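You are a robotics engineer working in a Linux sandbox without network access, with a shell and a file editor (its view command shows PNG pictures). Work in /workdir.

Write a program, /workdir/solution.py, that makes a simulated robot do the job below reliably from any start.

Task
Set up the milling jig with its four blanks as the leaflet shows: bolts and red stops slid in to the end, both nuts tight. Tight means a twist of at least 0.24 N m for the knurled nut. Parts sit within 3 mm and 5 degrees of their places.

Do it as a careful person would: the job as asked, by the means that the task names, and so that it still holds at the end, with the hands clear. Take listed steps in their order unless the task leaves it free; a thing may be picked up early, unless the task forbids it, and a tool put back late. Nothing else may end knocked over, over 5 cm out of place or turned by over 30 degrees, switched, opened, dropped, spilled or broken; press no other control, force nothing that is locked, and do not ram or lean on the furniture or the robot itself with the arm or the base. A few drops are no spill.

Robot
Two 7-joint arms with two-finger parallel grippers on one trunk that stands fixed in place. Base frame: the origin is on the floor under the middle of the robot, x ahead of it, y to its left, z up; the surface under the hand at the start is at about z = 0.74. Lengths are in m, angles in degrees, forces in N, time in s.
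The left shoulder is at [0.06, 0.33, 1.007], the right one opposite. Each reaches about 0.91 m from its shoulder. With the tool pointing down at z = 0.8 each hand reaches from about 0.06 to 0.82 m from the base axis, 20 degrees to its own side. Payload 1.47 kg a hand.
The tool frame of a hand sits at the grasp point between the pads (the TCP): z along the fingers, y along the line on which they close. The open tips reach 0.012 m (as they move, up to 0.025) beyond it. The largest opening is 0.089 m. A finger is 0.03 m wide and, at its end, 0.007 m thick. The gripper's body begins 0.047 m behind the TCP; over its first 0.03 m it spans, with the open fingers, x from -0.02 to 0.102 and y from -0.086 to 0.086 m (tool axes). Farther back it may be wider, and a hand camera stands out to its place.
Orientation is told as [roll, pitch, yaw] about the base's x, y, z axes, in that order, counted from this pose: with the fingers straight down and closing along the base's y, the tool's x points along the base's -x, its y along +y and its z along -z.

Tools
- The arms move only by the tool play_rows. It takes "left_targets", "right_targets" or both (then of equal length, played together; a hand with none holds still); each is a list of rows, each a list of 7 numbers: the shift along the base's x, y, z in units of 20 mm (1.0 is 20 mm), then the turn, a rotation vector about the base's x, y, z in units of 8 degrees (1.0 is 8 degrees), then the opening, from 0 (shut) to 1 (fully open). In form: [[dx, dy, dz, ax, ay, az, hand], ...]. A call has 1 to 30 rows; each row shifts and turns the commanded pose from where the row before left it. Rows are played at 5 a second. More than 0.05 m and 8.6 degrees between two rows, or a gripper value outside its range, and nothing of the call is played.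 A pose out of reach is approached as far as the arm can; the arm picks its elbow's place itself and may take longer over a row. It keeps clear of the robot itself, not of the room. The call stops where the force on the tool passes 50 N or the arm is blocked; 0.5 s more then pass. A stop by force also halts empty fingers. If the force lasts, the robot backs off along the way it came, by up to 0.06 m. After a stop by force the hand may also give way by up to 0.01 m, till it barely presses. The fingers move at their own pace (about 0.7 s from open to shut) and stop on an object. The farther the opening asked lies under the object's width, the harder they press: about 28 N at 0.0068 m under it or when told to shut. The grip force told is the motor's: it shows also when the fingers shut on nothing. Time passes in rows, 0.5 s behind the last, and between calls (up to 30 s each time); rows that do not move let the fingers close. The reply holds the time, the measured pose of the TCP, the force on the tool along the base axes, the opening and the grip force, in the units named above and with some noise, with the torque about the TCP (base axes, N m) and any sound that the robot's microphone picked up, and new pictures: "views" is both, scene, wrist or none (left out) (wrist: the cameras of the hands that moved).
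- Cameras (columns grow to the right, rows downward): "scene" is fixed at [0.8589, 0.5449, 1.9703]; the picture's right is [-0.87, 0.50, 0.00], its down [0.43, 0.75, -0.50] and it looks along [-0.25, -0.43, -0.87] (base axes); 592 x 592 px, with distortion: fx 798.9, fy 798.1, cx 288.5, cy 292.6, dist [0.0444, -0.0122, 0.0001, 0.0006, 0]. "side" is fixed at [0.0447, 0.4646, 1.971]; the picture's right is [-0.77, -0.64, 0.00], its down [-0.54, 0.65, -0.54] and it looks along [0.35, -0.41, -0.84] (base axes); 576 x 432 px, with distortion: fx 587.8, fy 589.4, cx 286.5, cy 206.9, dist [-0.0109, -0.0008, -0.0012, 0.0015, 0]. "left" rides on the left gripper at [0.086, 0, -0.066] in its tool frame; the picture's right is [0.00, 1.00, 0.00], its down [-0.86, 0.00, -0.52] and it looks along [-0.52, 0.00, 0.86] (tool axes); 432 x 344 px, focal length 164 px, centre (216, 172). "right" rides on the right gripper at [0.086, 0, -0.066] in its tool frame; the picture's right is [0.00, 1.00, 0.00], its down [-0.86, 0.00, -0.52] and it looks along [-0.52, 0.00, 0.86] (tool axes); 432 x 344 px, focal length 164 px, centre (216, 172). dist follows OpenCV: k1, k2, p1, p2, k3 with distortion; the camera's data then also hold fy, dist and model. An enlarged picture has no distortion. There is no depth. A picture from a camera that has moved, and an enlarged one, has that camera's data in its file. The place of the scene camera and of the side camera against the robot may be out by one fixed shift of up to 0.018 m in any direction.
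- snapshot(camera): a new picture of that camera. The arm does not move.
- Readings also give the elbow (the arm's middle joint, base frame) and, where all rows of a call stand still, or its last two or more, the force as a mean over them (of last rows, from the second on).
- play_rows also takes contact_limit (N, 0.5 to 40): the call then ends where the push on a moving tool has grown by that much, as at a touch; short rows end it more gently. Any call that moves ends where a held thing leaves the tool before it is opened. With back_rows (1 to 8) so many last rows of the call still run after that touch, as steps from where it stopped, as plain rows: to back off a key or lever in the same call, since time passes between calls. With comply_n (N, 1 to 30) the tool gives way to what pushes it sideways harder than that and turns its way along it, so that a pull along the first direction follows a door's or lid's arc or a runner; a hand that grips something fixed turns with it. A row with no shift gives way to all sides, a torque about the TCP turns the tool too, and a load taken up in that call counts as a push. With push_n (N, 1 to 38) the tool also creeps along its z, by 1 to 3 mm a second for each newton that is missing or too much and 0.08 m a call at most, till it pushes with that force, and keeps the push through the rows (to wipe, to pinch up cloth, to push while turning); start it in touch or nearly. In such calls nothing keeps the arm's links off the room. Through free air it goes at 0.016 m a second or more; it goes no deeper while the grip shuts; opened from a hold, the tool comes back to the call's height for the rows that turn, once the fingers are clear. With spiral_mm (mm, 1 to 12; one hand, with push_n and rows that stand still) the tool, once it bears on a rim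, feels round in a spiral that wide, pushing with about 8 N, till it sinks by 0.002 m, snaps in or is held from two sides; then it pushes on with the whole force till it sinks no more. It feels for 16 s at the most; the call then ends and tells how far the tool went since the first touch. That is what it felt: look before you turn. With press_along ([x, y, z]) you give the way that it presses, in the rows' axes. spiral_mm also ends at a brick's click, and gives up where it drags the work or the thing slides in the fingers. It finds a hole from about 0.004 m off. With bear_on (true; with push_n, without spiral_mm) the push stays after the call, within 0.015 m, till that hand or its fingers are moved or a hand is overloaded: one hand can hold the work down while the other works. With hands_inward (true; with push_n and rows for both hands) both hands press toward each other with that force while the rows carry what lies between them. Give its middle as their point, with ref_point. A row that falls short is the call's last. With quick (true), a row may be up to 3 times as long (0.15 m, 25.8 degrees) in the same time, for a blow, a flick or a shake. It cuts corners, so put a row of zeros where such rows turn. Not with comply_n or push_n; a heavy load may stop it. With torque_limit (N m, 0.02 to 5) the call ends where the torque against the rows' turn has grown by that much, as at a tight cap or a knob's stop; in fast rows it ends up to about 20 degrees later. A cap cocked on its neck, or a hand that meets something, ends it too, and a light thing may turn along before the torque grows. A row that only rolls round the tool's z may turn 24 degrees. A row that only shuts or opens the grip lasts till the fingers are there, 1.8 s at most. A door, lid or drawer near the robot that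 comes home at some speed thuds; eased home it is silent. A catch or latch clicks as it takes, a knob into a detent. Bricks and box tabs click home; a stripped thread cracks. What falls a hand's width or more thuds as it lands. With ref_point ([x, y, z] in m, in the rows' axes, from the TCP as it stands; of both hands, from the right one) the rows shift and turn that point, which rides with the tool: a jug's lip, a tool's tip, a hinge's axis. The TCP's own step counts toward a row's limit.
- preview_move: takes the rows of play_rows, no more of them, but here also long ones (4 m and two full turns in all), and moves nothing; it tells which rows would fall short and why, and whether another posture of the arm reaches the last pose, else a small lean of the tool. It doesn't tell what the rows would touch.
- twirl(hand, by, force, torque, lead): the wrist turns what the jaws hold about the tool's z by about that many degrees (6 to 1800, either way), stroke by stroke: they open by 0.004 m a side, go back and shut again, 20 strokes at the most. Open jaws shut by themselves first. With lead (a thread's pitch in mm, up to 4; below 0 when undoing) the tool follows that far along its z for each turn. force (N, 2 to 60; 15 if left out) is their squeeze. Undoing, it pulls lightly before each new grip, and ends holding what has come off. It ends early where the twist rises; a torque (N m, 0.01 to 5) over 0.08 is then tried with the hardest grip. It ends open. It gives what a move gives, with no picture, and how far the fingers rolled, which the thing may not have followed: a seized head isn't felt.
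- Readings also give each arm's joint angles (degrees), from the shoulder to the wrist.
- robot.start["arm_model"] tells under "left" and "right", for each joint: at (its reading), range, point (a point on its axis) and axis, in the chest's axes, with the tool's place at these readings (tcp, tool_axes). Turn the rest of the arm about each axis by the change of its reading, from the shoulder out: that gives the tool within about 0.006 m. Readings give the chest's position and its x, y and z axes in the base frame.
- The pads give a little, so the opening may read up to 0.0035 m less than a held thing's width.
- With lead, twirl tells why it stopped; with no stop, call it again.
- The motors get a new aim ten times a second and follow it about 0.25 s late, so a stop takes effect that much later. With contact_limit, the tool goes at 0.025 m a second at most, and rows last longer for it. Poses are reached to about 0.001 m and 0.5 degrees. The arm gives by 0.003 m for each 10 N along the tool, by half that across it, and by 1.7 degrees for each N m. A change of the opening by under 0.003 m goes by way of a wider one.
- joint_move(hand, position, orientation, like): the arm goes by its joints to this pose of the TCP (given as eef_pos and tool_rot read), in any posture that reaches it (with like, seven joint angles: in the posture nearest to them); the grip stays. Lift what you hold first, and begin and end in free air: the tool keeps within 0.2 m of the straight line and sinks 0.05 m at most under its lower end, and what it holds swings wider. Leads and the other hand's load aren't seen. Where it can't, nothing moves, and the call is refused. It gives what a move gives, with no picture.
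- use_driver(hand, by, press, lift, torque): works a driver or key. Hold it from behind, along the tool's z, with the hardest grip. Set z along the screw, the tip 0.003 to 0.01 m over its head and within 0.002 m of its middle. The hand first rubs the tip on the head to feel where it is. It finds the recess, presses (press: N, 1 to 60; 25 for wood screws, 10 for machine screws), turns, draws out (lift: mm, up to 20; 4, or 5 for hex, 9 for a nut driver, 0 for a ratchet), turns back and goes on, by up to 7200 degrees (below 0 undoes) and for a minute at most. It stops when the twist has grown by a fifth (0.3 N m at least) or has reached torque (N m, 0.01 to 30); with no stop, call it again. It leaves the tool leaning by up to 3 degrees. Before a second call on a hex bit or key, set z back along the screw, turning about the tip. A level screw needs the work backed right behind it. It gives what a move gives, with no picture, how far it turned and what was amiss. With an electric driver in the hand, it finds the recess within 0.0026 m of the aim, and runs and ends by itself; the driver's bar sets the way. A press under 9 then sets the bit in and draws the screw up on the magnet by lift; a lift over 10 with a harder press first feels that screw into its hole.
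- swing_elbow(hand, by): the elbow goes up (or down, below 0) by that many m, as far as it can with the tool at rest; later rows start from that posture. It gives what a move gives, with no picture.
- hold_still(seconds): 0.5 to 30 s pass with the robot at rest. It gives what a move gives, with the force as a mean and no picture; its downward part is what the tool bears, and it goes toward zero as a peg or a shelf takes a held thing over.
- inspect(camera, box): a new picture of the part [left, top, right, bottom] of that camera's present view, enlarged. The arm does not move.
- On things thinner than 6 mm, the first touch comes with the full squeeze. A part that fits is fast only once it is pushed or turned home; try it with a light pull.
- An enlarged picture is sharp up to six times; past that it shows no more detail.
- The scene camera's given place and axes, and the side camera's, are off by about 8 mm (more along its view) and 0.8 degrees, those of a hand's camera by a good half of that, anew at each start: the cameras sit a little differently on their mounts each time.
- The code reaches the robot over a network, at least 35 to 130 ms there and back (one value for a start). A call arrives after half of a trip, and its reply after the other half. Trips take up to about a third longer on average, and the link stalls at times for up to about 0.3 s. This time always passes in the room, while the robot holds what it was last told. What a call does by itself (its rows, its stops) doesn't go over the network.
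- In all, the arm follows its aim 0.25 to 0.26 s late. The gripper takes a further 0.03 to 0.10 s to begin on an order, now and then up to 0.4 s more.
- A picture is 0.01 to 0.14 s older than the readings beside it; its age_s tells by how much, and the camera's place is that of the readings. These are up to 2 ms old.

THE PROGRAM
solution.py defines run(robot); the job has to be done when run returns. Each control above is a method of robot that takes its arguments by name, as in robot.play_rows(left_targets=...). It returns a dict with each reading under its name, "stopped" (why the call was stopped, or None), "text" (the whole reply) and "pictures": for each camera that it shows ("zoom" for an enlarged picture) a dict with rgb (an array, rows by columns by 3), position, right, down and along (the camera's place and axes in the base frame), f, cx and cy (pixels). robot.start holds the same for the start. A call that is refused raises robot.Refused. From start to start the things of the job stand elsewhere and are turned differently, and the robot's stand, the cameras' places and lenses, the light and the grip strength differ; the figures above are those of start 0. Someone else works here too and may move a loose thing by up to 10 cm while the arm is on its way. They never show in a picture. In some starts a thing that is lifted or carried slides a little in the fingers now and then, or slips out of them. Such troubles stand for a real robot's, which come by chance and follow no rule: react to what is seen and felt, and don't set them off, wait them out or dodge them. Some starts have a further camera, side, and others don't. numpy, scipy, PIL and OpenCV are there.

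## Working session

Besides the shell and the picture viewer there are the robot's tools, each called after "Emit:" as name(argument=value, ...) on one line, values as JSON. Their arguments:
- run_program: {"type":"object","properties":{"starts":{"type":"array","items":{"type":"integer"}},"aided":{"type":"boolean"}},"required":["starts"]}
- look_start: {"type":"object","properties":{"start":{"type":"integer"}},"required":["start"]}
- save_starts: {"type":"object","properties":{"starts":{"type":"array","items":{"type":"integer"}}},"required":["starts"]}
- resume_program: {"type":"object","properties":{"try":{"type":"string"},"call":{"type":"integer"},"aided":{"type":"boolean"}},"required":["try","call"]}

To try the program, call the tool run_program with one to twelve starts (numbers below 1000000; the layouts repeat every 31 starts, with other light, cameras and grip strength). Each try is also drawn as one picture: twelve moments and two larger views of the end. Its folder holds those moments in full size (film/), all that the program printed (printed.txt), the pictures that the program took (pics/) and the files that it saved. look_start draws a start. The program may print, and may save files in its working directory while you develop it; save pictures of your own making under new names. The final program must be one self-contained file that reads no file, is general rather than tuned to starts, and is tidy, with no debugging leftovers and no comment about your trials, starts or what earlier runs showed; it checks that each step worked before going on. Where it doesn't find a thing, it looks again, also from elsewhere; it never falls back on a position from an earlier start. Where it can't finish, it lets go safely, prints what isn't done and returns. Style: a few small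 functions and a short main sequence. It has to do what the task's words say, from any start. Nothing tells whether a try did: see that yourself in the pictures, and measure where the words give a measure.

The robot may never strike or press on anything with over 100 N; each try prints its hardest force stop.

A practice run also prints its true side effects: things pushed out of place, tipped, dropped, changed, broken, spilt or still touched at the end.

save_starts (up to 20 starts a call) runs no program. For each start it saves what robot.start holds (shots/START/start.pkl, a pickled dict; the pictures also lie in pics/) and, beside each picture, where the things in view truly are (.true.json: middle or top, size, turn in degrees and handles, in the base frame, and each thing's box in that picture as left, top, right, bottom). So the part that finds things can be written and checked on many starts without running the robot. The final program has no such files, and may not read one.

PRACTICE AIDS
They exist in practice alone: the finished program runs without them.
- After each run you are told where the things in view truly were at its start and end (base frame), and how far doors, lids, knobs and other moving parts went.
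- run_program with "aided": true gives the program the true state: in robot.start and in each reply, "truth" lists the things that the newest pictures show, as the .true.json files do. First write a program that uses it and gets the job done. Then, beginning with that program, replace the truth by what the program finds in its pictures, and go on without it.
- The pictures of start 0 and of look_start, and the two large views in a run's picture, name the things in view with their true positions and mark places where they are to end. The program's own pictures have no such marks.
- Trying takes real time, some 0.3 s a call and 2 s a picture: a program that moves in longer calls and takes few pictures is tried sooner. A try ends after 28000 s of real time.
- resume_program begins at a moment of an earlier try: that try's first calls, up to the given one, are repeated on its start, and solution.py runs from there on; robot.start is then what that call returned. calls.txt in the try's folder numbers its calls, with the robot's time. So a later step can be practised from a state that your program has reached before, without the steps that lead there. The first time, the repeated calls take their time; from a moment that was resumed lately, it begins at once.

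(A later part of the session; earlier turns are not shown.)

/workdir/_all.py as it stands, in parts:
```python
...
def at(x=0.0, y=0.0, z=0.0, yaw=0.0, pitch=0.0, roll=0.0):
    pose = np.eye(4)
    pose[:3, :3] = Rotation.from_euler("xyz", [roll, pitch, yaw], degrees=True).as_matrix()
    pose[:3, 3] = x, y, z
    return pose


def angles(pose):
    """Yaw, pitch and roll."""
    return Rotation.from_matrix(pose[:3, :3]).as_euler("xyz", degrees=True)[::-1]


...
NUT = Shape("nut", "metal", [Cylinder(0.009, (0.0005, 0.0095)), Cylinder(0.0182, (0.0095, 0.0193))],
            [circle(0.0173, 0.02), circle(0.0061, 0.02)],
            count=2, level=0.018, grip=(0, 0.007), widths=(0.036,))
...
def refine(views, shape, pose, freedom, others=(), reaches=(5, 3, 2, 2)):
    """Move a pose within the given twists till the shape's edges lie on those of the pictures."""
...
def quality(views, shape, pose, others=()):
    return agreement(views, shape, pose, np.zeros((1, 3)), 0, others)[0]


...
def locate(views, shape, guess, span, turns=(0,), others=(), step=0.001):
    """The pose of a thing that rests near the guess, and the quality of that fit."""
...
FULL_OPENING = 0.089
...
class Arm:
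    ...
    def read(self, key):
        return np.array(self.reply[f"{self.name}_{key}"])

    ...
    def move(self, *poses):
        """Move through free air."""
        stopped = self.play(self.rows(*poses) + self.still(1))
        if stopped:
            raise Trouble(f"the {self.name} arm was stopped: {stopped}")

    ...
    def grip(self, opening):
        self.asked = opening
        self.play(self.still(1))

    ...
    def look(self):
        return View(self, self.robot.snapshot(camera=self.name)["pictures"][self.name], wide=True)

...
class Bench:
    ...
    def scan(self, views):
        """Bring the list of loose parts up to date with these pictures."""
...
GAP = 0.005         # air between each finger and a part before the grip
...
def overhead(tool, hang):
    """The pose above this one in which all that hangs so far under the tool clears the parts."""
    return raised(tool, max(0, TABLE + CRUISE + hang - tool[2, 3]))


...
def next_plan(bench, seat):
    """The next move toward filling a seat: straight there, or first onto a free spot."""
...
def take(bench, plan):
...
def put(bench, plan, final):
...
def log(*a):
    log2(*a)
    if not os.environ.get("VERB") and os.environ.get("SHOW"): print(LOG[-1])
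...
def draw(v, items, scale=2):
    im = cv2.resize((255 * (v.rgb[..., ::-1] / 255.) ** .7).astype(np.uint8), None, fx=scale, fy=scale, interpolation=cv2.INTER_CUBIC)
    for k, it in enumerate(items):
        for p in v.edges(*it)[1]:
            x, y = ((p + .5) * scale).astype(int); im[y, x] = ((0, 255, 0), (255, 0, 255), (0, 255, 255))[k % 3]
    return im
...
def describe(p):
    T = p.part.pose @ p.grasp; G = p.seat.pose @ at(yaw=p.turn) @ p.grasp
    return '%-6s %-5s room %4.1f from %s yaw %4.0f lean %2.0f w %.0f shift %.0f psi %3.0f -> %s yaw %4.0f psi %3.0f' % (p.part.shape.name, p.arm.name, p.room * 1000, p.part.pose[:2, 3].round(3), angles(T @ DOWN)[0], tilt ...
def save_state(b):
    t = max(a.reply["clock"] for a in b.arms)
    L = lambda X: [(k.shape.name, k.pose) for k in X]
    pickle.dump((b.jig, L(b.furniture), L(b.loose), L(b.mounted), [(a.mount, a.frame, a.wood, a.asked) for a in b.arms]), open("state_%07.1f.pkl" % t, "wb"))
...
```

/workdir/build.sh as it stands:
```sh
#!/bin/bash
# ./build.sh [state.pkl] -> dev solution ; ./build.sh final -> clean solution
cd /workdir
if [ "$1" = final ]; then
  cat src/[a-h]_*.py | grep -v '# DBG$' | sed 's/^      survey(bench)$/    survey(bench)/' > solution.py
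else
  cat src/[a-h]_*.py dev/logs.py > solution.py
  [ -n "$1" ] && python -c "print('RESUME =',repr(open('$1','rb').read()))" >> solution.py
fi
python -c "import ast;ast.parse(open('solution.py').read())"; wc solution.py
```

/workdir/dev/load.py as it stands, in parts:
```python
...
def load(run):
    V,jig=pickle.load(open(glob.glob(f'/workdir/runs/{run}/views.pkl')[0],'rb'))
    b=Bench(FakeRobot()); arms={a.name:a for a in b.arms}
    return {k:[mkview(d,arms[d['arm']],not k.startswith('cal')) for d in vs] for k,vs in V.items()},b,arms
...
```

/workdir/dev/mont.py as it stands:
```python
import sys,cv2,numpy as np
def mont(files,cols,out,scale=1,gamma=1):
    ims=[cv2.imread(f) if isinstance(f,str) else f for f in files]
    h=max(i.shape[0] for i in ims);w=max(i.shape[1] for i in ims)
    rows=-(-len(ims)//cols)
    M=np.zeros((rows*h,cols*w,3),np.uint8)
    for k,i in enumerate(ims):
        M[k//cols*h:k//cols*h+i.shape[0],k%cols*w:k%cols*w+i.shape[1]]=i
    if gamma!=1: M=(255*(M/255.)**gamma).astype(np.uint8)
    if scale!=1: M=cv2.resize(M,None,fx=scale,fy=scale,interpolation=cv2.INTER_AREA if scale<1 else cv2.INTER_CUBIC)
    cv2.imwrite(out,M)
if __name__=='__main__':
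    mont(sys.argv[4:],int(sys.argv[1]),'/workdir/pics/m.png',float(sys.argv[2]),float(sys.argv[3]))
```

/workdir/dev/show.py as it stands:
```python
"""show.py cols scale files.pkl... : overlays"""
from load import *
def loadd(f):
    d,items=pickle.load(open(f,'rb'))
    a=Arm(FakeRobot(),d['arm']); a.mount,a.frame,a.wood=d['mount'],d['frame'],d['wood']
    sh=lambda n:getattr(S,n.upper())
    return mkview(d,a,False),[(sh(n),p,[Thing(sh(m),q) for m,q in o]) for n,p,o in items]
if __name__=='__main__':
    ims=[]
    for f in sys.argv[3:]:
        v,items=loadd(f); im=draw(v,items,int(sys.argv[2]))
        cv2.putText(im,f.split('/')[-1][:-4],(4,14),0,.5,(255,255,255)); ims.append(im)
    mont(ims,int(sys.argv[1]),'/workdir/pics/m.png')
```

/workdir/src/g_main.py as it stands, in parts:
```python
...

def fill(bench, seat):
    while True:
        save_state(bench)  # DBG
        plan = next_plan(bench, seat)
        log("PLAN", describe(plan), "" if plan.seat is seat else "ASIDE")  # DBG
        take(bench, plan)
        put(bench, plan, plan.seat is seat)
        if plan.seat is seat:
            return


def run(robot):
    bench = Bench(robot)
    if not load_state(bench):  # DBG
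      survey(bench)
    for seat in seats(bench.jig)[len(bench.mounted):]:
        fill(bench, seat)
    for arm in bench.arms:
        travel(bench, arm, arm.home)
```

View /workdir/pics/m.png

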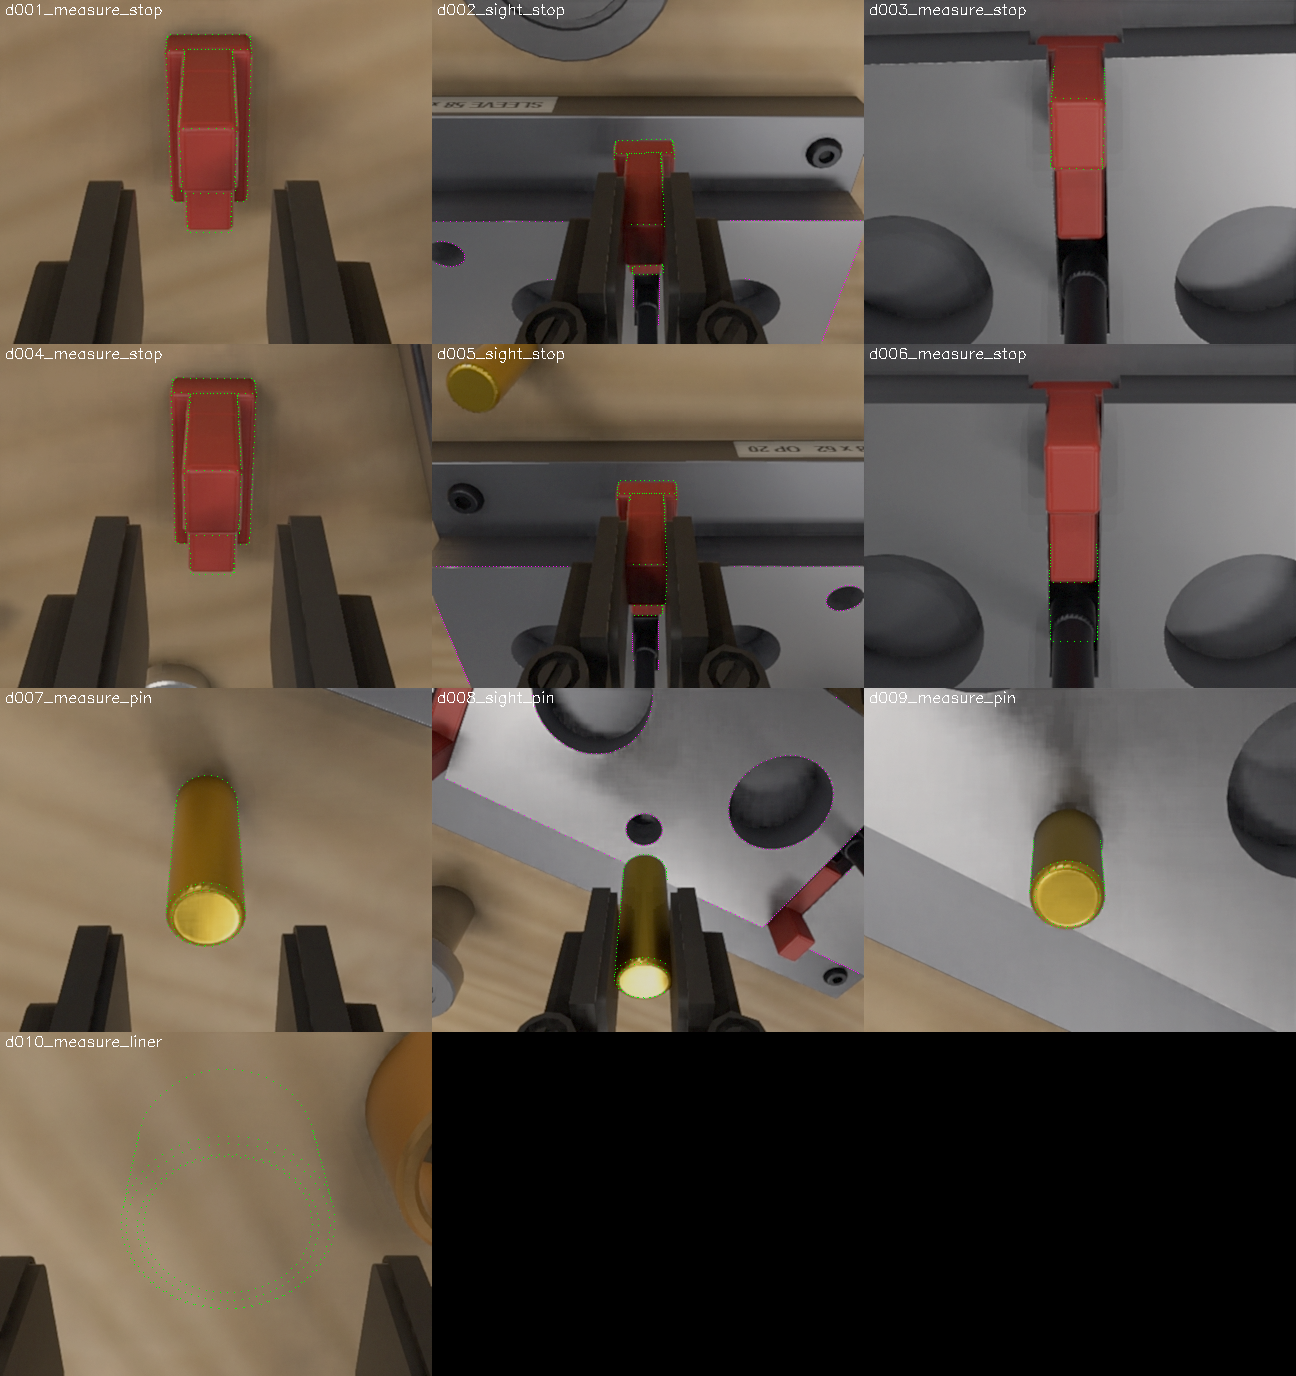

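```bash
cd /workdir; python - <<'E'
import re
s=open('src/g_main.py').read()
old=s[s.index('def fill('):s.index('def run(')]
new='''def recover(bench, arm):
    """Free the hand, and look at what lies under it."""
    if not arm.load:
        arm.grip(min(FULL_OPENING, arm.opening + 2 * GAP))
    arm.move(overhead(arm.pose, 0.06))
    bench.scan([arm.look()])


def fill(bench, seat):
    for _ in range(8):
        save_state(bench)  # DBG
        plan = next_plan(bench, seat)
        log("PLAN", describe(plan), "" if plan.seat is seat else "ASIDE")  # DBG
        try:
            take(bench, plan)
            put(bench, plan, plan.seat is seat)
            if plan.seat is seat:
                return
        except Trouble as trouble:
            print(trouble)
            log("TROUBLE", trouble)  # DBG
            if plan.arm.load:
                raise
            recover(bench, plan.arm)


'''
s=s.replace(old,new)
open('src/g_main.py','w').write(s)
E
ls runs/009_start0/state*; grep -n "240\.\|239\." runs/009_start0/calls.txt; head -3 runs/009_start0/calls.txt; tail -8 runs/009_start0/calls.txt
```

```text
runs/009_start0/state_00171.4.pkl
runs/009_start0/state_00196.5.pkl
runs/009_start0/state_00217.8.pkl
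runs/009_start0/state_00240.0.pkl
149:149 240.0 s play_rows
150:150 240.1 s inspect
1 3.4 s play_rows
2 6.8 s play_rows
3 6.8 s snapshot
147 237.0 s play_rows
148 238.5 s play_rows
149 240.0 s play_rows
150 240.1 s inspect
151 242.6 s play_rows
152 242.7 s snapshot
153 244.4 s play_rows
154 244.5 s inspect
```

```bash
cd /workdir; ./build.sh runs/009_start0/state_00240.0.pkl
```

```text
 1247  7200 72014 solution.py
```

Emit:
resume_program(try="009_start0", call=150)

```text
start 0: the program crashed; ended at 711 s after 231 calls; force stops 0; side effects: fx nut1 is still touched; picture: runs/010_start0/film.png
truly, at the start (base frame, m): bronze liner middle [0.591, 0.219, 0.757], turned -118.0 degrees; flanged blank middle [0.47, 0.26, 0.771], turned -69.0 degrees; bronze liner middle [0.344, 0.134, 0.757], turned -148.0 degrees; flanged blank middle [0.397, 0.038, 0.771], turned 137.0 degrees; bronze liner middle [0.67, 0.214, 0.757], turned 25.0 degrees; flanged blank middle [0.62, -0.025, 0.771], turned 150.0 degrees; bronze liner middle [0.601, 0.317, 0.757], turned -80.0 degrees; flanged blank middle [0.615, 0.091, 0.771], turned 164.0 degrees; slot bolt middle [0.657, -0.232, 0.79], turned -80.0 degrees; slot stop middle [0.548, -0.287, 0.76], turned -109.0 degrees; bridge clamp middle [0.548, -0.394, 0.747], turned -147.0 degrees; thick washer middle [0.628, -0.327, 0.744], turned -70.0 degrees; slot bolt middle [0.741, -0.256, 0.79], turned -51.0 degrees; slot stop middle [0.449, -0.338, 0.76], turned -118.0 degrees; bridge clamp middle [0.628, -0.128, 0.747], turned -38.0 degrees; thick washer middle [0.482, -0.507, 0.744], turned -58.0 degrees
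truly, at the end (base frame, m): bronze liner middle [0.54, -0.095, 0.777], turned -149.0 degrees; flanged blank middle [0.541, -0.005, 0.791], turned -99.0 degrees; bronze liner middle [0.541, -0.184, 0.777], turned -167.0 degrees; flanged blank middle [0.54, -0.095, 0.791], turned 127.0 degrees; bronze liner middle [0.54, 0.085, 0.777], turned 6.0 degrees; flanged blank middle [0.541, -0.184, 0.791], turned 160.0 degrees; bronze liner middle [0.54, -0.005, 0.777], turned -121.0 degrees; flanged blank middle [0.54, 0.084, 0.791], turned 154.0 degrees; slot bolt middle [0.539, 0.04, 0.811], turned -94.0 degrees; slot stop middle [0.504, -0.14, 0.78], turned -90.0 degrees; bridge clamp middle [0.539, 0.04, 0.829], turned -90.0 degrees; thick washer middle [0.539, 0.04, 0.84], turned -29.0 degrees; slot bolt middle [0.54, -0.14, 0.81], turned -90.0 degrees; slot stop middle [0.502, 0.04, 0.78], turned -91.0 degrees; bridge clamp middle [0.541, -0.14, 0.829], turned -90.0 degrees; thick washer middle [0.541, -0.141, 0.84], turned -17.0 degrees
a liner is no longer where it was
Traceback (most recent call last):
  File "solution.py", line 1188, in run
    fill(bench, seat)
    ~~~~^^^^^^^^^^^^^
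  File "solution.py", line 1172, in fill
    put(bench, plan, plan.seat is seat)
    ~~~^^^^^^^^^^^^^^^^^^^^^^^^^^^^^^^^
  File "solution.py", line 1097, in put
    travel(bench, arm, raised(seat.entry @ turn @ inv(arm.load.pose), 0.06 if shape is CLAMP else 0.03))
                                                      ^^^^^^^^^^^^^
AttributeError: 'NoneType' object has no attribute 'pose'
```

```bash
cd /workdir; grep -v seen runs/010_start0/log.txt | grep -v "  \. play_rows\|pic d\|gone \[\]" | cut -c1-200 | head -120
```

```text
    0   49    1 PLAN liner  right room  7.0 from [0.345 0.135] yaw -120 lean  0 w 44 shift 0 psi 181 -> [ 0.542 -0.184] yaw -130 psi 213 
  243   55    2    measure liner [ 4.897  -4.9009  0.    ] 0 0.006791
  243   55    2 TROUBLE a liner is no longer where it was
  246   58    2 PLAN liner  right room  7.0 from [0.405 0.118] yaw -120 lean  0 w 44 shift 0 psi 188 -> [ 0.542 -0.184] yaw -130 psi 213 
  250   63    3    measure liner [-0.0773 -0.0898  0.    ] 0 0.8413
  259   72    4    hold liner [-0.0459  0.8661  0.    ] [ 0.  0. -0.] | slid [-0.1596  0.8453 -0.1115] [ 0.0008  0.2239 -0.3838] [0.8189 0.832]
  259   72    4    jig [ 0.2187 -0.1433  0.2077] 0.01689 0.7999
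  263   76    4    settled [ 0.9448  0.2067 -0.2776]
  264   77    4    lowered to [-0.0408  0.697  -0.3221]
  267   81    4    measure liner [0.4843 0.9555 0.    ] -3.74e-16 0.8689
  267   81    5 PLAN liner  left  room  7.0 from [0.593 0.22 ] yaw  160 lean  0 w 44 shift 0 psi 172 -> [ 0.542 -0.094] yaw  130 psi 172 
  276   90    5    measure liner [-0.0092  0.0965  0.    ] 0 0.8307
  284  103    6    hold liner [0.2651 0.9815 0.    ] [-0.  0.  0.] | slid [-2.1498  0.4444  3.8085] [ 0.0017 -0.5421 -0.2011] [0.7706 0.5929]
  284  103    6    jig [-0.2114  0.183   0.194 ] 0.01662 0.8112
  287  107    6    settled [-0.3131 -0.2494  0.2553]
  289  110    6    lowered to [-0.061   0.2503 -0.2557]
  292  115    6    measure liner [0.0239 0.101  0.    ] -5.28e-16 0.9007
  292  115    7 PLAN liner  left  room  7.0 from [0.604 0.318] yaw  170 lean  0 w 44 shift 0 psi 171 -> [ 0.542 -0.004] yaw  130 psi 165 
  298  122    7    measure liner [-0.1747  0.4945  0.    ] 0 0.8471
  306  132    8    hold liner [-0.2132  0.4373 -0.    ] [0. 0. 0.] | slid [-0.1283  0.4285 -0.1589] [-0.0004  0.1448  0.0257] [0.7599 0.7663]
  306  132    8    jig [0.3693 0.0858 0.2295] 0.01979 0.8221
  310  136    8    settled [ 0.4245  0.3497 -0.6986]
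  312  139    8    lowered to [-0.5969  0.5511 -0.1015]
  315  143    8    measure liner [-0.284   0.1182  0.    ] -7.251e-16 0.8971
  315  143    8 PLAN liner  left  room  7.0 from [0.672 0.215] yaw  110 lean  0 w 44 shift 0 psi 121 -> [0.542 0.086] yaw   90 psi 117 
  320  149    9    measure liner [0.0029 0.2261 0.    ] 0 0.7732
  328  160    9    hold liner [-0.1714  0.1455 -0.    ] [-0.  0.  0.] | slid [-0.1415  0.1451 -0.031 ] [0.     0.0015 0.0041] [0.7632 0.7652]
  328  160   10    jig [ 0.3568  0.2448 -0.0322] 0.0258 0.7904
  331  163   10    settled [ 0.1407  0.2098 -0.088 ]
  333  165   10    lowered to [ 0.4856 -0.0098 -0.1114]
  336  169   10    measure liner [ 0.6914 -0.084   0.    ] 2.27e-15 0.8567
  336  169   10 PLAN blank  right room  7.0 from [ 0.622 -0.024] yaw -150 lean  0 w 58 shift 0 psi 181 -> [ 0.542 -0.184] yaw -140 psi 203 
  345  179   10    measure blank [-0.0691  0.1641  0.    ] 0 0.7307
  354  188   11    hold blank [0.136  0.3926 0.    ] [0. 0. 0.] | slid [ 0.2664  0.3972 -0.0874] [-0.     -0.0471  0.0274] [0.7923 0.7894]
  354  188   11    jig [ 0.0296 -0.291  -0.0301] 0.1182 0.7937
  357  192   11    settled [ 0.7908  0.0591 -0.1947]
  360  195   11    lowered to [1.0156 1.1469 0.1952]
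  362  199   11    measure blank [1.0114 0.8442 0.    ] 6.097e-16 0.8419
  362  199   12 PLAN blank  right room  7.0 from [0.372 0.02 ] yaw -130 lean  0 w 58 shift 0 psi 182 -> [ 0.542 -0.094] yaw -140 psi 194 
  367  205   12    measure blank [0.1145 0.3225 0.    ] 0 0.79
  375  214   12    hold blank [-0.1767  0.8033  0.    ] [0. 0. 0.] | slid [-0.0046  0.804   0.112 ] [ 0.001  -0.1454  0.1742] [0.7143 0.7222]
  375  214   12    jig [-0.0665 -0.1359  0.1813] -0.01941 0.7404
  376  215   12    settled [ 0.2279 -0.4184  0.7598]
  379  218   12    lowered to [ 0.2796 -0.0765 -0.3598]
  381  222   13    measure blank [ 0.0947 -0.3995  0.    ] -3.74e-16 0.8016
  381  223   13 PLAN blank  left  room  7.0 from [0.472 0.261] yaw  170 lean  0 w 58 shift 0 psi 180 -> [ 0.542 -0.004] yaw  140 psi 175 
  390  232   13    measure blank [-0.0697  0.0572  0.    ] 0 0.7805
  398  242   14    hold blank [ 0.0099  0.5802 -0.    ] [ 0.  0. -0.] | slid [ 0.447   0.5372 -0.3568] [ 0.0003 -0.1418 -0.0246] [0.693 0.6948]
  398  242   14    jig [ 0.1757 -0.1841 -0.021 ] -0.1403 0.7788
  400  245   14    settled [-0.4729 -0.4712  0.9082]
  402  249   14    lowered to [ 0.7125 -0.1281 -0.108 ]
  406  253   14    measure blank [ 0.8718 -0.0193  0.    ] -5.28e-16 0.8047
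  406  253   14 PLAN blank  left  room  7.0 from [0.617 0.093] yaw  150 lean  0 w 58 shift 0 psi 173 -> [0.542 0.086] yaw  140 psi 167 
  409  259   15    measure blank [ 0.5325 -0.1041  0.    ] 0 0.7397
  417  269   15    hold blank [ 0.2365 -0.2821  0.    ] [-0.  0. -0.] | slid [ 0.7843 -0.332  -0.485 ] [ 0.0005 -0.1337 -0.0774] [0.6864 0.6757]
  417  269   15    jig [0.3582 0.028  0.1201] -0.2278 0.7788
  418  271   15    settled [-0.0972  0.1934  1.4018]
  421  274   15    lowered to [-0.2636 -0.7922 -0.3022]
  423  279   16    measure blank [ 0.1411 -0.9044  0.    ] -3.74e-16 0.8357
  423  279   16 PLAN clamp  right room  7.0 from [ 0.55  -0.393] yaw -147 lean  0 w 26 shift 0 psi 221 -> [0.542 0.041] yaw  -90 psi 232 
  431  289   16    measure clamp [-0.2159 -0.0995  0.    ] -0.008726 0.8558
  439  300   17    hold clamp [ 0.5949  0.3261 -0.    ] [-0.4096  0.     -0.    ] | slid [-0.9907  0.8148  3.8536] [-0.2778  0.0036 -0.0001] [0.3703 0.7748]
  439  300   17    SLID
  439  300   17    jig [-0.0121 -0.1432  0.1952] 0.01117 0.7713
  439  301   17    bolt end [-1.8523  3.2243  0.    ] 0.02726
  440  303   17    settled [0.0404 0.4726 0.7055]
  443  306   17    lowered to [-0.2321 -0.8676 -0.4056]
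  445  310   17    measure clamp [-0.121  -1.0089  0.    ] -0.1177 0.7462
  445  310   17 PLAN clamp  right room  6.1 from [ 0.629 -0.127] yaw  143 lean  0 w 26 shift 0 psi 123 -> [ 0.542 -0.139] yaw   90 psi  68 
  451  318   18    measure clamp [0.0893 0.4092 0.    ] -0.4447 0.8412
  458  327   18    hold clamp [-0.4575 -0.6865  0.    ] [-0.0429  0.      0.    ] | slid [-0.7387 -0.6702  0.3476] [ 0.0137 -0.145   0.0021] [0.7369 0.765]
  458  327   18    jig [0.2097 0.5627 0.6658] -0.0993 0.7981
  458  327   18    bolt end [0.5117 0.9289 0.    ] 0.1958
  462  332   18    settled [-0.197  -1.2289 -0.5201]
  465  335   18    lowered to [ 1.1058  0.5349 -0.7799]
  467  338   18    measure clamp [1.1497 0.7483 0.    ] -0.2484 0.8005
  467  338   19 PLAN washer right room  7.0 from [ 0.63  -0.326] yaw  180 lean  0 w 25 shift 0 psi 180 -> [0.542 0.041] yaw -140 psi 182 
  473  346   19    measure washer [0.3518 0.4289 0.    ] 0 0.7398
  480  356   19    hold washer [-0.8227  1.4852  0.    ] [-0.  0. -0.] | slid [-2.2061  1.4245  1.2402] [-0.0071  2.1279  0.002 ] [0.6825 0.6961]
  480  356   19    jig [-0.0406  0.1167  0.3915] -0.01733 0.8355
  480  356   19    bolt end [ 0.2782 -0.7696  0.    ] 0.3736
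  484  361   19    settled [ 0.8053  0.0444 -0.0423]
  486  365   19    lowered to [ 0.0996  0.7599 -0.6575]
  488  368   20    measure washer [0.7855 0.3611 0.    ] -2.071e-15 0.7031
  488  368   20 PLAN washer right room  7.0 from [ 0.484 -0.506] yaw  160 lean  0 w 25 shift 0 psi 183 -> [ 0.542 -0.139] yaw -160 psi 178 
  494  374   20    measure washer [-0.301  -0.2592  0.    ] 0 0.749
  501  384   20    hold washer [-0.2104  0.6265  0.    ] [-0.  0. -0.] | slid [-1.4809  0.5651  1.1851] [0.0049 1.2152 0.4438] [0.6148 0.622]
  501  384   20    jig [-0.0185 -0.0319  0.3019] 0.003397 0.8048
  501  384   20    bolt end [0.4314 0.0315 0.    ] 0.3714
  505  389   20    settled [0.1347 1.1714 0.3456]
  507  392   20    lowered to [ 0.2708 -1.4676 -0.1455]
  509  395   21    measure washer [ 0.8707 -0.8399  0.    ] -2.071e-15 0.749
  509  395   21 PLAN nut    right room  7.0 from [ 0.362 -0.3  ] yaw -170 lean  0 w 36 shift 0 psi 185 -> [0.542 0.041] yaw -140 psi 182 
  514  401   21    measure nut [-0.4634 -0.0149  0.    ] 0 0.6839
  521  409   22    hold nut [-0.9967  1.3594  0.    ] [0. 0. 0.] | slid [-1.5794  1.2596  0.6708] [ 0.0001 -0.0841  0.0146] [0.6189 0.639]
  521  409   22    jig [-0.1094  0.1468  0.5627] -0.00952 0.8416
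  521  410   22    bolt end [ 0.379  -0.3806  0.    ] 0.4323
  524  412   22    settled [-0.174  -0.3211 -0.3182]
  525  414   22    nut touches [0.2763 0.4227 7.9183]
  590  474   22       . twirl {'hand': 'right', 'by': 1800, 'force': 15, 'torque': 0.35, 'lead': 1.5} [540.8  42.  883.6] [48.9  0.2 -0.1] F [-0.8 -0.6  1. ] M [ 0.01 -0.02  0.02] o 0.0535 j [ 52  32 
  590  474   22         | fingers rolled: 1070.0 | strokes: 7
  590  474   22    twirl [-1.3228 -0.5783  6.8178] ing: 0.0675
left_grip_force: 0.1
left_joint angles: [-25.9, -20.3, -10.2, 127.4, -3.7, 72.8, -123.8]
left_elbow: [0.0063, 0.3148, 1.3013]
right_eef_pos: [0.5398, 0.0401, 0.8845]
right_tool_rot: [-0.1, 0.2, 48.9]
right_ft_force: [-0.8, -0.6, 1.0]
right_mean force: [0.09, -0.22, -0.02]
right_moment: [0.01, -0.02, 0.02]
right_opening: 0.0535
right_grip_force: 0.1
right_joint angles: [51.5, 31.7, -17.5, 88.7, 10.2, 61.4, 162.6]
right_elbow: [0.1937, -0.1908, 1.2291]
chest position: [0.0, -0.0, 1.0068]
chest axes: [[1.0, 0.0, 0.0], [0.0, 1.0, 0.0], [0.0, 0.0, 1.0]]
fingers rolled: 1070.0
strokes: 7 [stopped text clock left_eef_pos left_tool_rot left_ft_force left_mean force left_moment left_opening left_grip_force left_joint angles left_elbow right_eef_pos right_tool_rot right_ft_forc
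  653  533   22       . twirl {'hand': 'right', 'by': 1800, 'force': 15, 'torque': 0.35, 'lead': 1.5} [540.3  42.5 881.5] [38.5  0.2 -0.3] F [-1.1 -0.9 -0.1] M [ 0.02 -0.02 -0.02] o 0.0535 j [ 51  32 
  653  533   22         | fingers rolled: 910.0 | strokes: 6
```

```bash
cd /workdir; awk '/PLAN nut/{p=1} p' runs/010_start0/log.txt | cut -c1-700 | tail -70
```

```text
right_mean force: [0.09, -0.22, -0.02]
right_moment: [0.01, -0.02, 0.02]
right_opening: 0.0535
right_grip_force: 0.1
right_joint angles: [51.5, 31.7, -17.5, 88.7, 10.2, 61.4, 162.6]
right_elbow: [0.1937, -0.1908, 1.2291]
chest position: [0.0, -0.0, 1.0068]
chest axes: [[1.0, 0.0, 0.0], [0.0, 1.0, 0.0], [0.0, 0.0, 1.0]]
fingers rolled: 1070.0
strokes: 7 [stopped text clock left_eef_pos left_tool_rot left_ft_force left_mean force left_moment left_opening left_grip_force left_joint angles left_elbow right_eef_pos right_tool_rot right_ft_force right_mean force right_moment right_opening right_grip_force right_joint angles right_elbow chest position chest axes fingers rolled strokes pictures]
  590  475   22       pic d040_twirl
  653  533   22       . twirl {'hand': 'right', 'by': 1800, 'force': 15, 'torque': 0.35, 'lead': 1.5} [540.3  42.5 881.5] [38.5  0.2 -0.3] F [-1.1 -0.9 -0.1] M [ 0.02 -0.02 -0.02] o 0.0535 j [ 51  32 -17  89  10  61 173] 
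  653  533   22         | fingers rolled: 910.0 | strokes: 6
  653  533   22    twirl [-1.8227 -0.0784  4.7178] ng: 0.0675
left_grip_force: 0.1
left_joint angles: [-25.8, -20.3, -10.2, 127.4, -3.8, 72.8, -123.8]
left_elbow: [0.0063, 0.3148, 1.3013]
right_eef_pos: [0.5393, 0.0406, 0.8824]
right_tool_rot: [-0.3, 0.2, 38.5]
right_ft_force: [-1.1, -0.9, -0.1]
right_mean force: [-0.14, -0.16, -0.05]
right_moment: [0.02, -0.02, -0.02]
right_opening: 0.0535
right_grip_force: 0.1
right_joint angles: [51.3, 31.9, -17.2, 88.8, 9.9, 61.1, 173.3]
right_elbow: [0.1961, -0.1845, 1.2274]
chest position: [0.0, -0.0, 1.0068]
chest axes: [[1.0, 0.0, 0.0], [0.0, 1.0, 0.0], [0.0, 0.0, 1.0]]
fingers rolled: 910.0
strokes: 6 [stopped text clock left_eef_pos left_tool_rot left_ft_force left_mean force left_moment left_opening left_grip_force left_joint angles left_elbow right_eef_pos right_tool_rot right_ft_force right_mean force right_moment right_opening right_grip_force right_joint angles right_elbow chest position chest axes fingers rolled strokes pictures]
  653  535   22       pic d041_twirl
  698  589   22       . twirl {'hand': 'right', 'by': 1800, 'force': 15, 'torque': 0.35, 'lead': 1.5} [540.5  42.4 881.4] [177.2   0.1   1.2] F [ 0.5 -0.5  1.5] M [-0.01  0.01  0.02] o 0.053 j [33 31  6 88 -5 61 44] the twist at the wrist rose to the torque asked for
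  698  589   22         | fingers rolled: 363.0 | strokes: 5 | stopped: the twist at the wrist rose to the torque asked for
  698  589   22    twirl [-1.6227 -0.1782  4.6178] -25.8, -20.3, -10.2, 127.4, -3.8, 72.8, -123.8]
left_elbow: [0.0063, 0.3148, 1.3013]
right_eef_pos: [0.5395, 0.0405, 0.8823]
right_tool_rot: [1.2, 0.1, 177.2]
right_ft_force: [0.5, -0.5, 1.5]
right_mean force: [-0.01, 0.01, 0.1]
right_moment: [-0.01, 0.01, 0.02]
right_opening: 0.053
right_grip_force: 0.0
right_joint angles: [32.9, 31.3, 6.5, 88.3, -5.0, 61.4, 43.7]
right_elbow: [0.2196, -0.2195, 1.2292]
chest position: [0.0, -0.0, 1.0068]
chest axes: [[1.0, 0.0, 0.0], [0.0, 1.0, 0.0], [0.0, 0.0, 1.0]]
fingers rolled: 363.0
strokes: 5
stopped: the twist at the wrist rose to the torque asked for [stopped text clock left_eef_pos left_tool_rot left_ft_force left_mean force left_moment left_opening left_grip_force left_joint angles left_elbow right_eef_pos right_tool_rot right_ft_force right_mean force right_moment right_opening right_grip_force right_joint angles right_elbow chest position chest axes fingers rolled strokes pictures]
  698  591   22       pic d042_twirl
  710  609   22       . twirl {'hand': 'right', 'by': 1800, 'force': 15, 'torque': 0.35, 'lead': 1.5} [540.6  42.2 881.5] [172.1   0.2   0.9] F [-0.2 -0.2 -0.2] M [ 0.   -0.02  0.01] o 0.0522 j [33 31  6 88 -4 61 48] the twist at the wrist rose to the torque asked for
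  710  609   22         | fingers rolled: 1.0 | strokes: 2 | stopped: the twist at the wrist rose to the torque asked for
  710  609   22    twirl [-1.5225 -0.3782  4.7178] 5.8, -20.3, -10.2, 127.4, -3.8, 72.8, -123.8]
left_elbow: [0.0063, 0.3148, 1.3013]
right_eef_pos: [0.5396, 0.0403, 0.8824]
right_tool_rot: [0.9, 0.2, 172.1]
right_ft_force: [-0.2, -0.2, -0.2]
right_mean force: [-0.05, 0.17, -0.06]
right_moment: [0.0, -0.02, 0.01]
right_opening: 0.0522
right_grip_force: 0.0
right_joint angles: [33.4, 31.1, 5.7, 88.4, -4.2, 61.2, 48.3]
right_elbow: [0.2205, -0.2172, 1.2288]
chest position: [0.0, -0.0, 1.0068]
chest axes: [[1.0, 0.0, 0.0], [0.0, 1.0, 0.0], [0.0, 0.0, 1.0]]
fingers rolled: 1.0
strokes: 2
stopped: the twist at the wrist rose to the torque asked for [stopped text clock left_eef_pos left_tool_rot left_ft_force left_mean force left_moment left_opening left_grip_force left_joint angles left_elbow right_eef_pos right_tool_rot right_ft_force right_mean force right_moment right_opening right_grip_force right_joint angles right_elbow chest position chest axes fingers rolled strokes pictures]
  710  610   22       pic d043_twirl
  711  614   22       . play_rows {'right_targets': 1, 'contact_limit': 15} [540.3  42.2 882.9] [172.1  -0.2   1.2] F [ 1.4  0.6 -0.1] M [-0.07  0.    0.01] o 0.0348 j [33 31  6 88 -4 62 48] stopped in row 1 (right hand): TOUCH
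```

```bash
cd /workdir; python dev/show.py 4 1 runs/010_start0/d0{27,28,29,30,31,32,33,34,35,36,37,38,39,40,41,42,43}_*.pkl; ls runs/010_start0 | grep -v "^d0"; tail -20 runs/010_start0/calls.txt
```

```text
calls.txt
film
film.png
log.txt
pics
printed.txt
solution.py
state_00238.9.pkl
state_00246.0.pkl
state_00267.1.pkl
state_00292.4.pkl
state_00314.8.pkl
state_00336.0.pkl
state_00362.5.pkl
state_00381.4.pkl
state_00405.9.pkl
state_00423.3.pkl
state_00445.0.pkl
state_00467.1.pkl
state_00488.2.pkl
state_00509.2.pkl
362 511.8 s snapshot
363 513.5 s play_rows
364 513.5 s inspect
365 514.6 s play_rows
366 515.9 s play_rows
367 517.3 s play_rows
368 521.1 s play_rows
369 521.1 s inspect
370 522.7 s play_rows
371 523.5 s play_rows
372 525.2 s play_rows
373 590.5 s twirl
374 590.5 s inspect
375 652.6 s twirl
376 652.9 s inspect
377 697.7 s twirl
378 697.8 s inspect
379 709.7 s twirl
380 709.7 s inspect
381 711.2 s play_rows
```

View /workdir/pics/m.png

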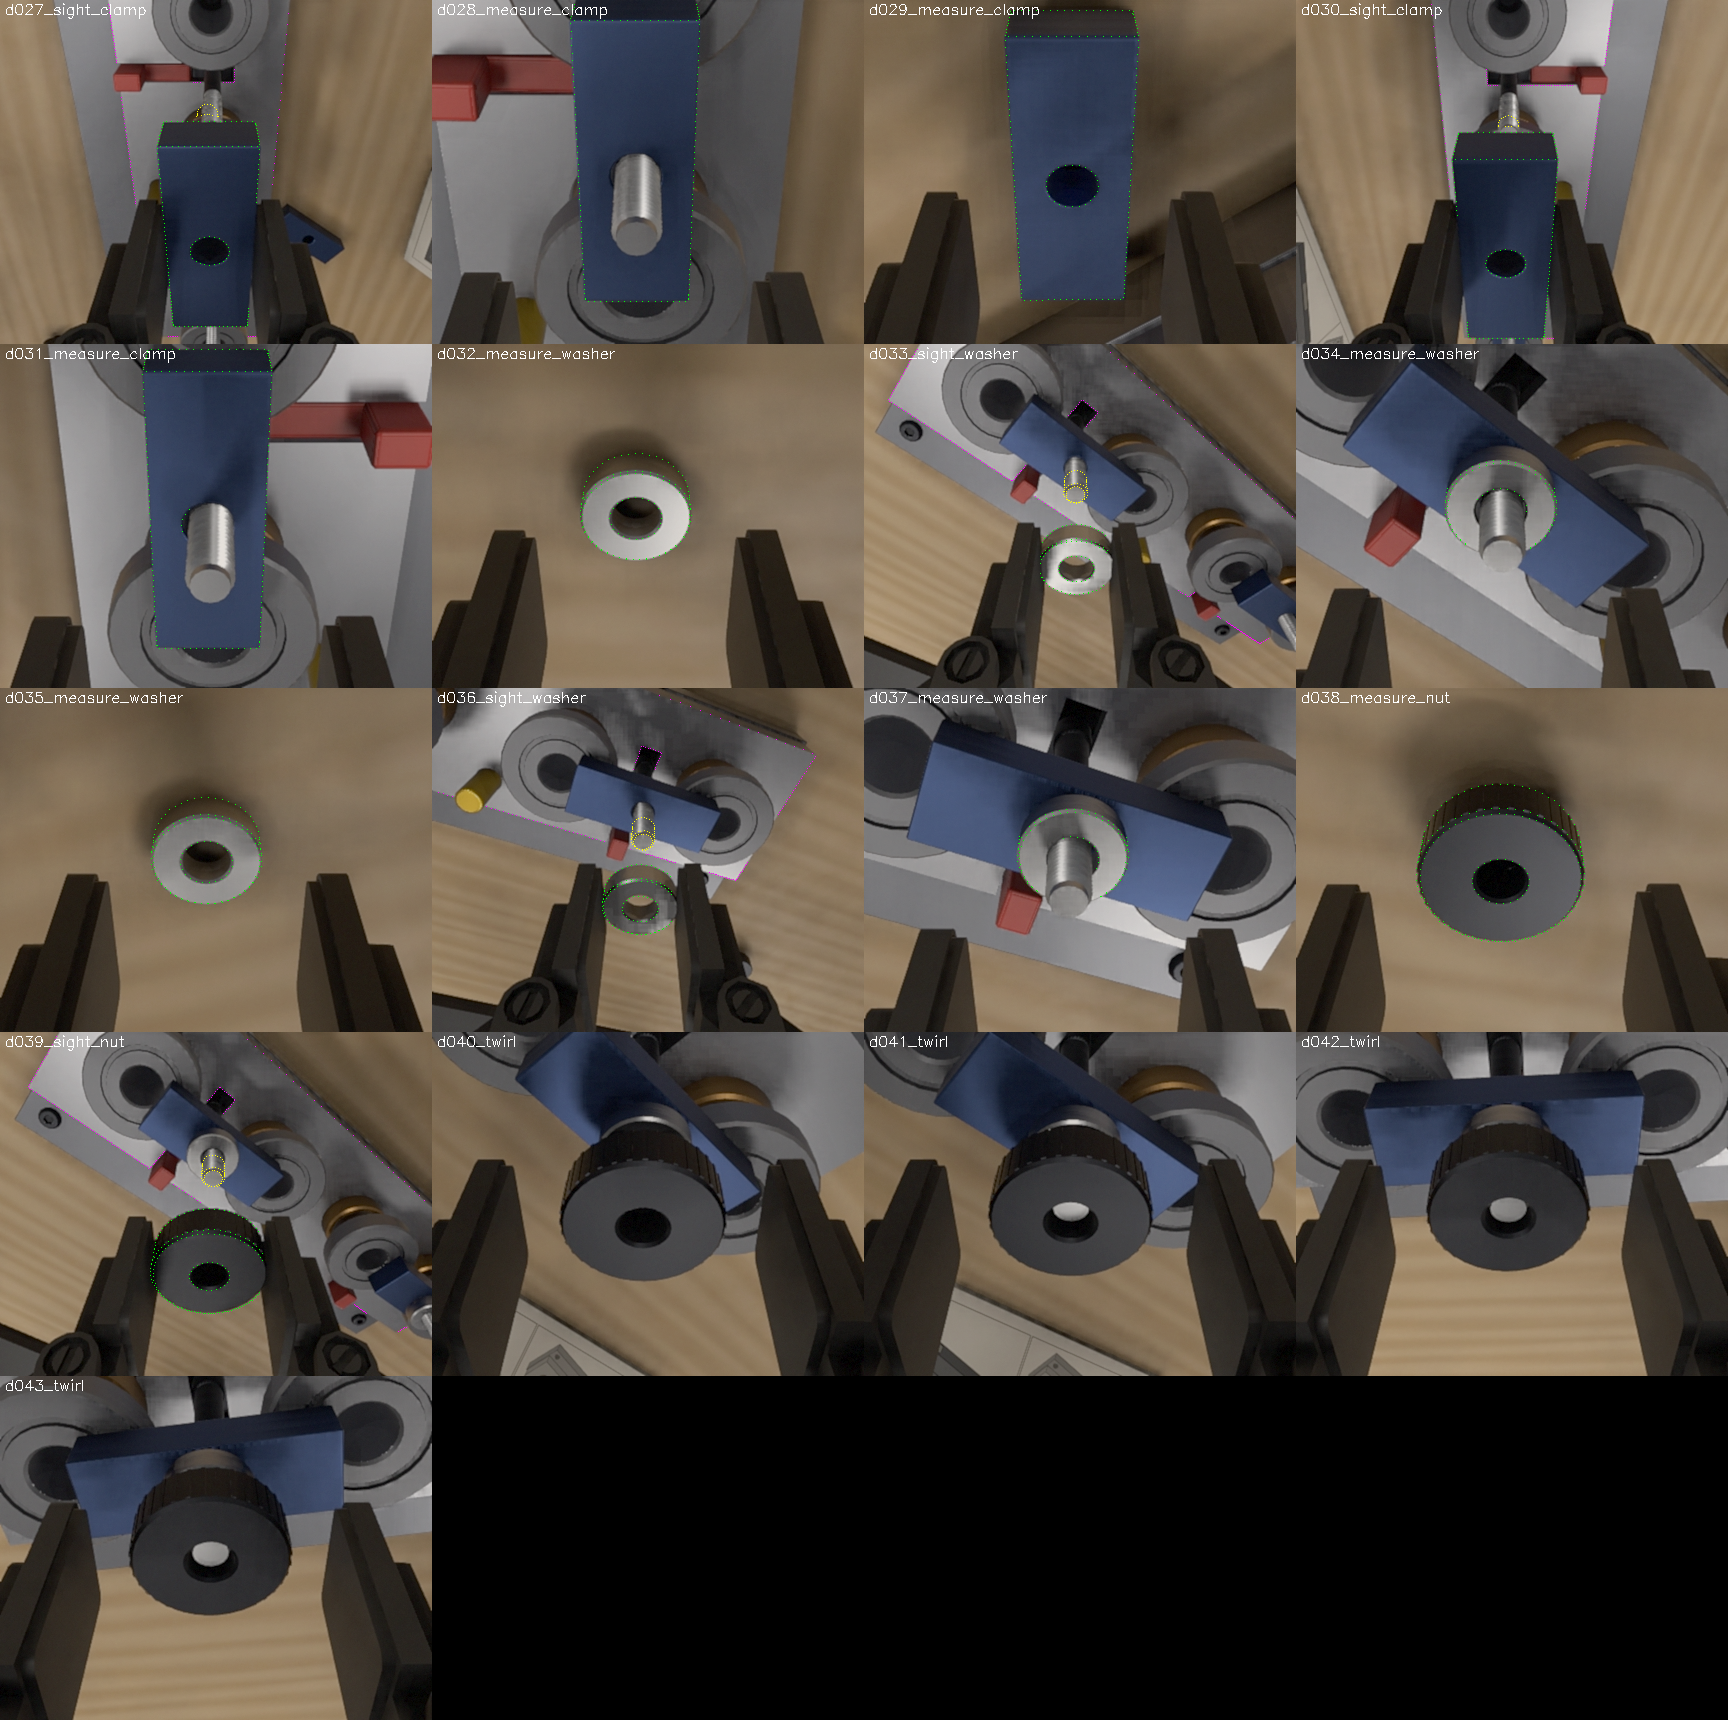

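```bash
cd /workdir
cat dev/load.py; cat > dev/t10.py <<'E'
from show import *
import glob
jig=pickle.load(open('/workdir/runs/010_start0/state_00509.2.pkl','rb'))[0]
print(jig[:3,3],angles(jig))
ims=[]
for f in sorted(glob.glob('/workdir/runs/010_start0/d04*_twirl.pkl')):
    v,_=loadd(f)
    best=None
    for z in (.104,.106,.108,.11):
        p,s=locate([v],NUT,jig@at(0,.09,z),.004)
        p=refine([v],NUT,p,np.eye(6)[:3],reaches=(3,2,2,2,2))
        s=quality([v],NUT,p)
        if best is None or s>best[1]: best=p,s
    print(f[-14:],(inv(jig)@best[0])[:3,3]*1000,best[1])
    ims.append(draw(v,[(NUT,best[0])],2))
mont(ims,2,'/workdir/pics/m.png')
E
cd dev; python t10.py; awk '/PLAN nut/{p=1} p' ../runs/010_start0/log.txt | grep "play_rows" | cut -c1-200
```

```text
import sys,pickle,json,glob,numpy as np,cv2,time
import types
S=types.ModuleType('S'); sys.modules['S']=S
src=''.join(open(f).read() for f in sorted(glob.glob('/workdir/src/[a-h]_*.py')))+open('/workdir/dev/logs.py').read()
exec(compile(src,'/workdir/_all.py','exec'),S.__dict__); open('/workdir/_all.py','w').write(src)
from S import *
np.set_printoptions(precision=4,suppress=True,linewidth=160)
class FakeRobot:
    start={f'{n}_{k}':v for n in('left','right') for k,v in(('opening',.089),('eef_pos',[.4,0,1]),('tool_rot',[0,0,0]))}
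def mkview(d,arm,wide,opening=.089):
    v=View.__new__(View); v.arm=arm
    for k in('rgb','f','centre','told','tool_in_camera'): setattr(v,k,d[k])
    v.fingers=finger(d.get('opening',opening))+[PALM]
    sm=cv2.GaussianBlur(v.rgb.astype(np.float32),(0,0),.7)
    if wide: arm.wood=wood_colour(sm,arm.wood)
    v.image=sm/arm.wood; v.fields={}
    return v
def load(run):
    V,jig=pickle.load(open(glob.glob(f'/workdir/runs/{run}/views.pkl')[0],'rb'))
    b=Bench(FakeRobot()); arms={a.name:a for a in b.arms}
    return {k:[mkview(d,arms[d['arm']],not k.startswith('cal')) for d in vs] for k,vs in V.items()},b,arms
def truth(start):
    out={}
    for f in glob.glob(f'/workdir/shots/{start}/pics/*.true.json'):
        for t in json.load(open(f))['things']: out[(t['name'],tuple(t['centre']))]=t
    return list(out.values())
sys.path.insert(0,'/workdir/dev')
from mont import mont
[ 0.5418 -0.0487  0.74  ] [0.0115 0.     0.    ]
d040_twirl.pkl [ -0.2569  90.6625 108.2266] 0.7027592061430058
d041_twirl.pkl [  0.2699  90.7191 104.1667] 0.7537357498787438
d042_twirl.pkl [ -1.3831  90.0686 103.2231] 0.738384147207073
d043_twirl.pkl [ -1.1836  89.9312 103.1199] 0.7576523282774745
  512  397   21       . play_rows {'right_targets': 8} [ 362.8 -299.9  912.2] [-169.7    0.     0.1] F [-0.7 -0.3  0.1] M [0.   0.02 0.  ] o 0.0455 j [ 20 -31 -14 154  -9  57   2] 
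  514  399   21       . play_rows {'right_targets': 5} [ 363.7 -299.3  804. ] [-170.2   -0.1    0.1] F [ 0.7 -0.1 -0.5] M [-0.03 -0.01 -0.01] o 0.0455 j [ 20 -14 -16 162  -8  32   1] 
  515  401   21       . play_rows {'right_targets': 2} [ 361.1 -300.1  787.9] [-170.2   -0.2    0.1] F [-0.1  0.2 -0.6] M [-0.02 -0.02  0.02] o 0.0455 j [ 21 -11 -17 163  -7  28   0] 
  516  402   21       . play_rows {'right_targets': 1, 'contact_limit': 4} [ 361.6 -300.2  772.3] [-170.2   -0.1    0.1] F [-0.6  0.  -0.1] M [-0.02  0.    0.01] o 0.0455 j [ 21  -7 -17 163  -5  24  -
  517  404   21       . play_rows {'right_targets': 1} [ 361.6 -300.   772.2] [-170.2   -0.1    0.1] F [0.1 0.6 1.1] M [ 0.04 -0.02 -0.02] o 0.0358 j [ 21  -7 -17 163  -5  24  -1] 
  521  408   21       . play_rows {'right_targets': 16} [539.7  41.6 925.9] [-140.2    0.    -0.3] F [ 0.1  0.4 -1.1] M [ 0.03 -0.02 -0.01] o 0.0358 j [37 28  1 86  0 66 -2] 
  523  411   22       . play_rows {'right_targets': 2} [541.5  41.5 895.3] [-140.3   -0.2    0.4] F [-0.6 -0.1 -1.5] M [ 0.   -0.01 -0.02] o 0.0358 j [37 30  1 88 -1 62 -2] 
  524  412   22       . play_rows {'right_targets': 1} [542.3  42.9 897.1] [-140.2   -0.2    0.4] F [ 0.1 -0.1 -1.7] M [ 0.01 -0.07  0.03] o 0.0358 j [37 30  1 87 -1 63 -2] 
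  525  414   22       . play_rows {'right_targets': 1, 'contact_limit': 5} [542.4  43.  884.7] [-140.3   -0.4    0.5] F [ 0.3 -0.4 -4.3] M [-0.08  0.02  0.  ] o 0.0358 j [37 31  1 88 -1 62 -1] 
  711  614   22       . play_rows {'right_targets': 1, 'contact_limit': 15} [540.3  42.2 882.9] [172.1  -0.2   1.2] F [ 1.4  0.6 -0.1] M [-0.07  0.    0.01] o 0.0348 j [33 31  6 88 -4 62 48] stopped i
```

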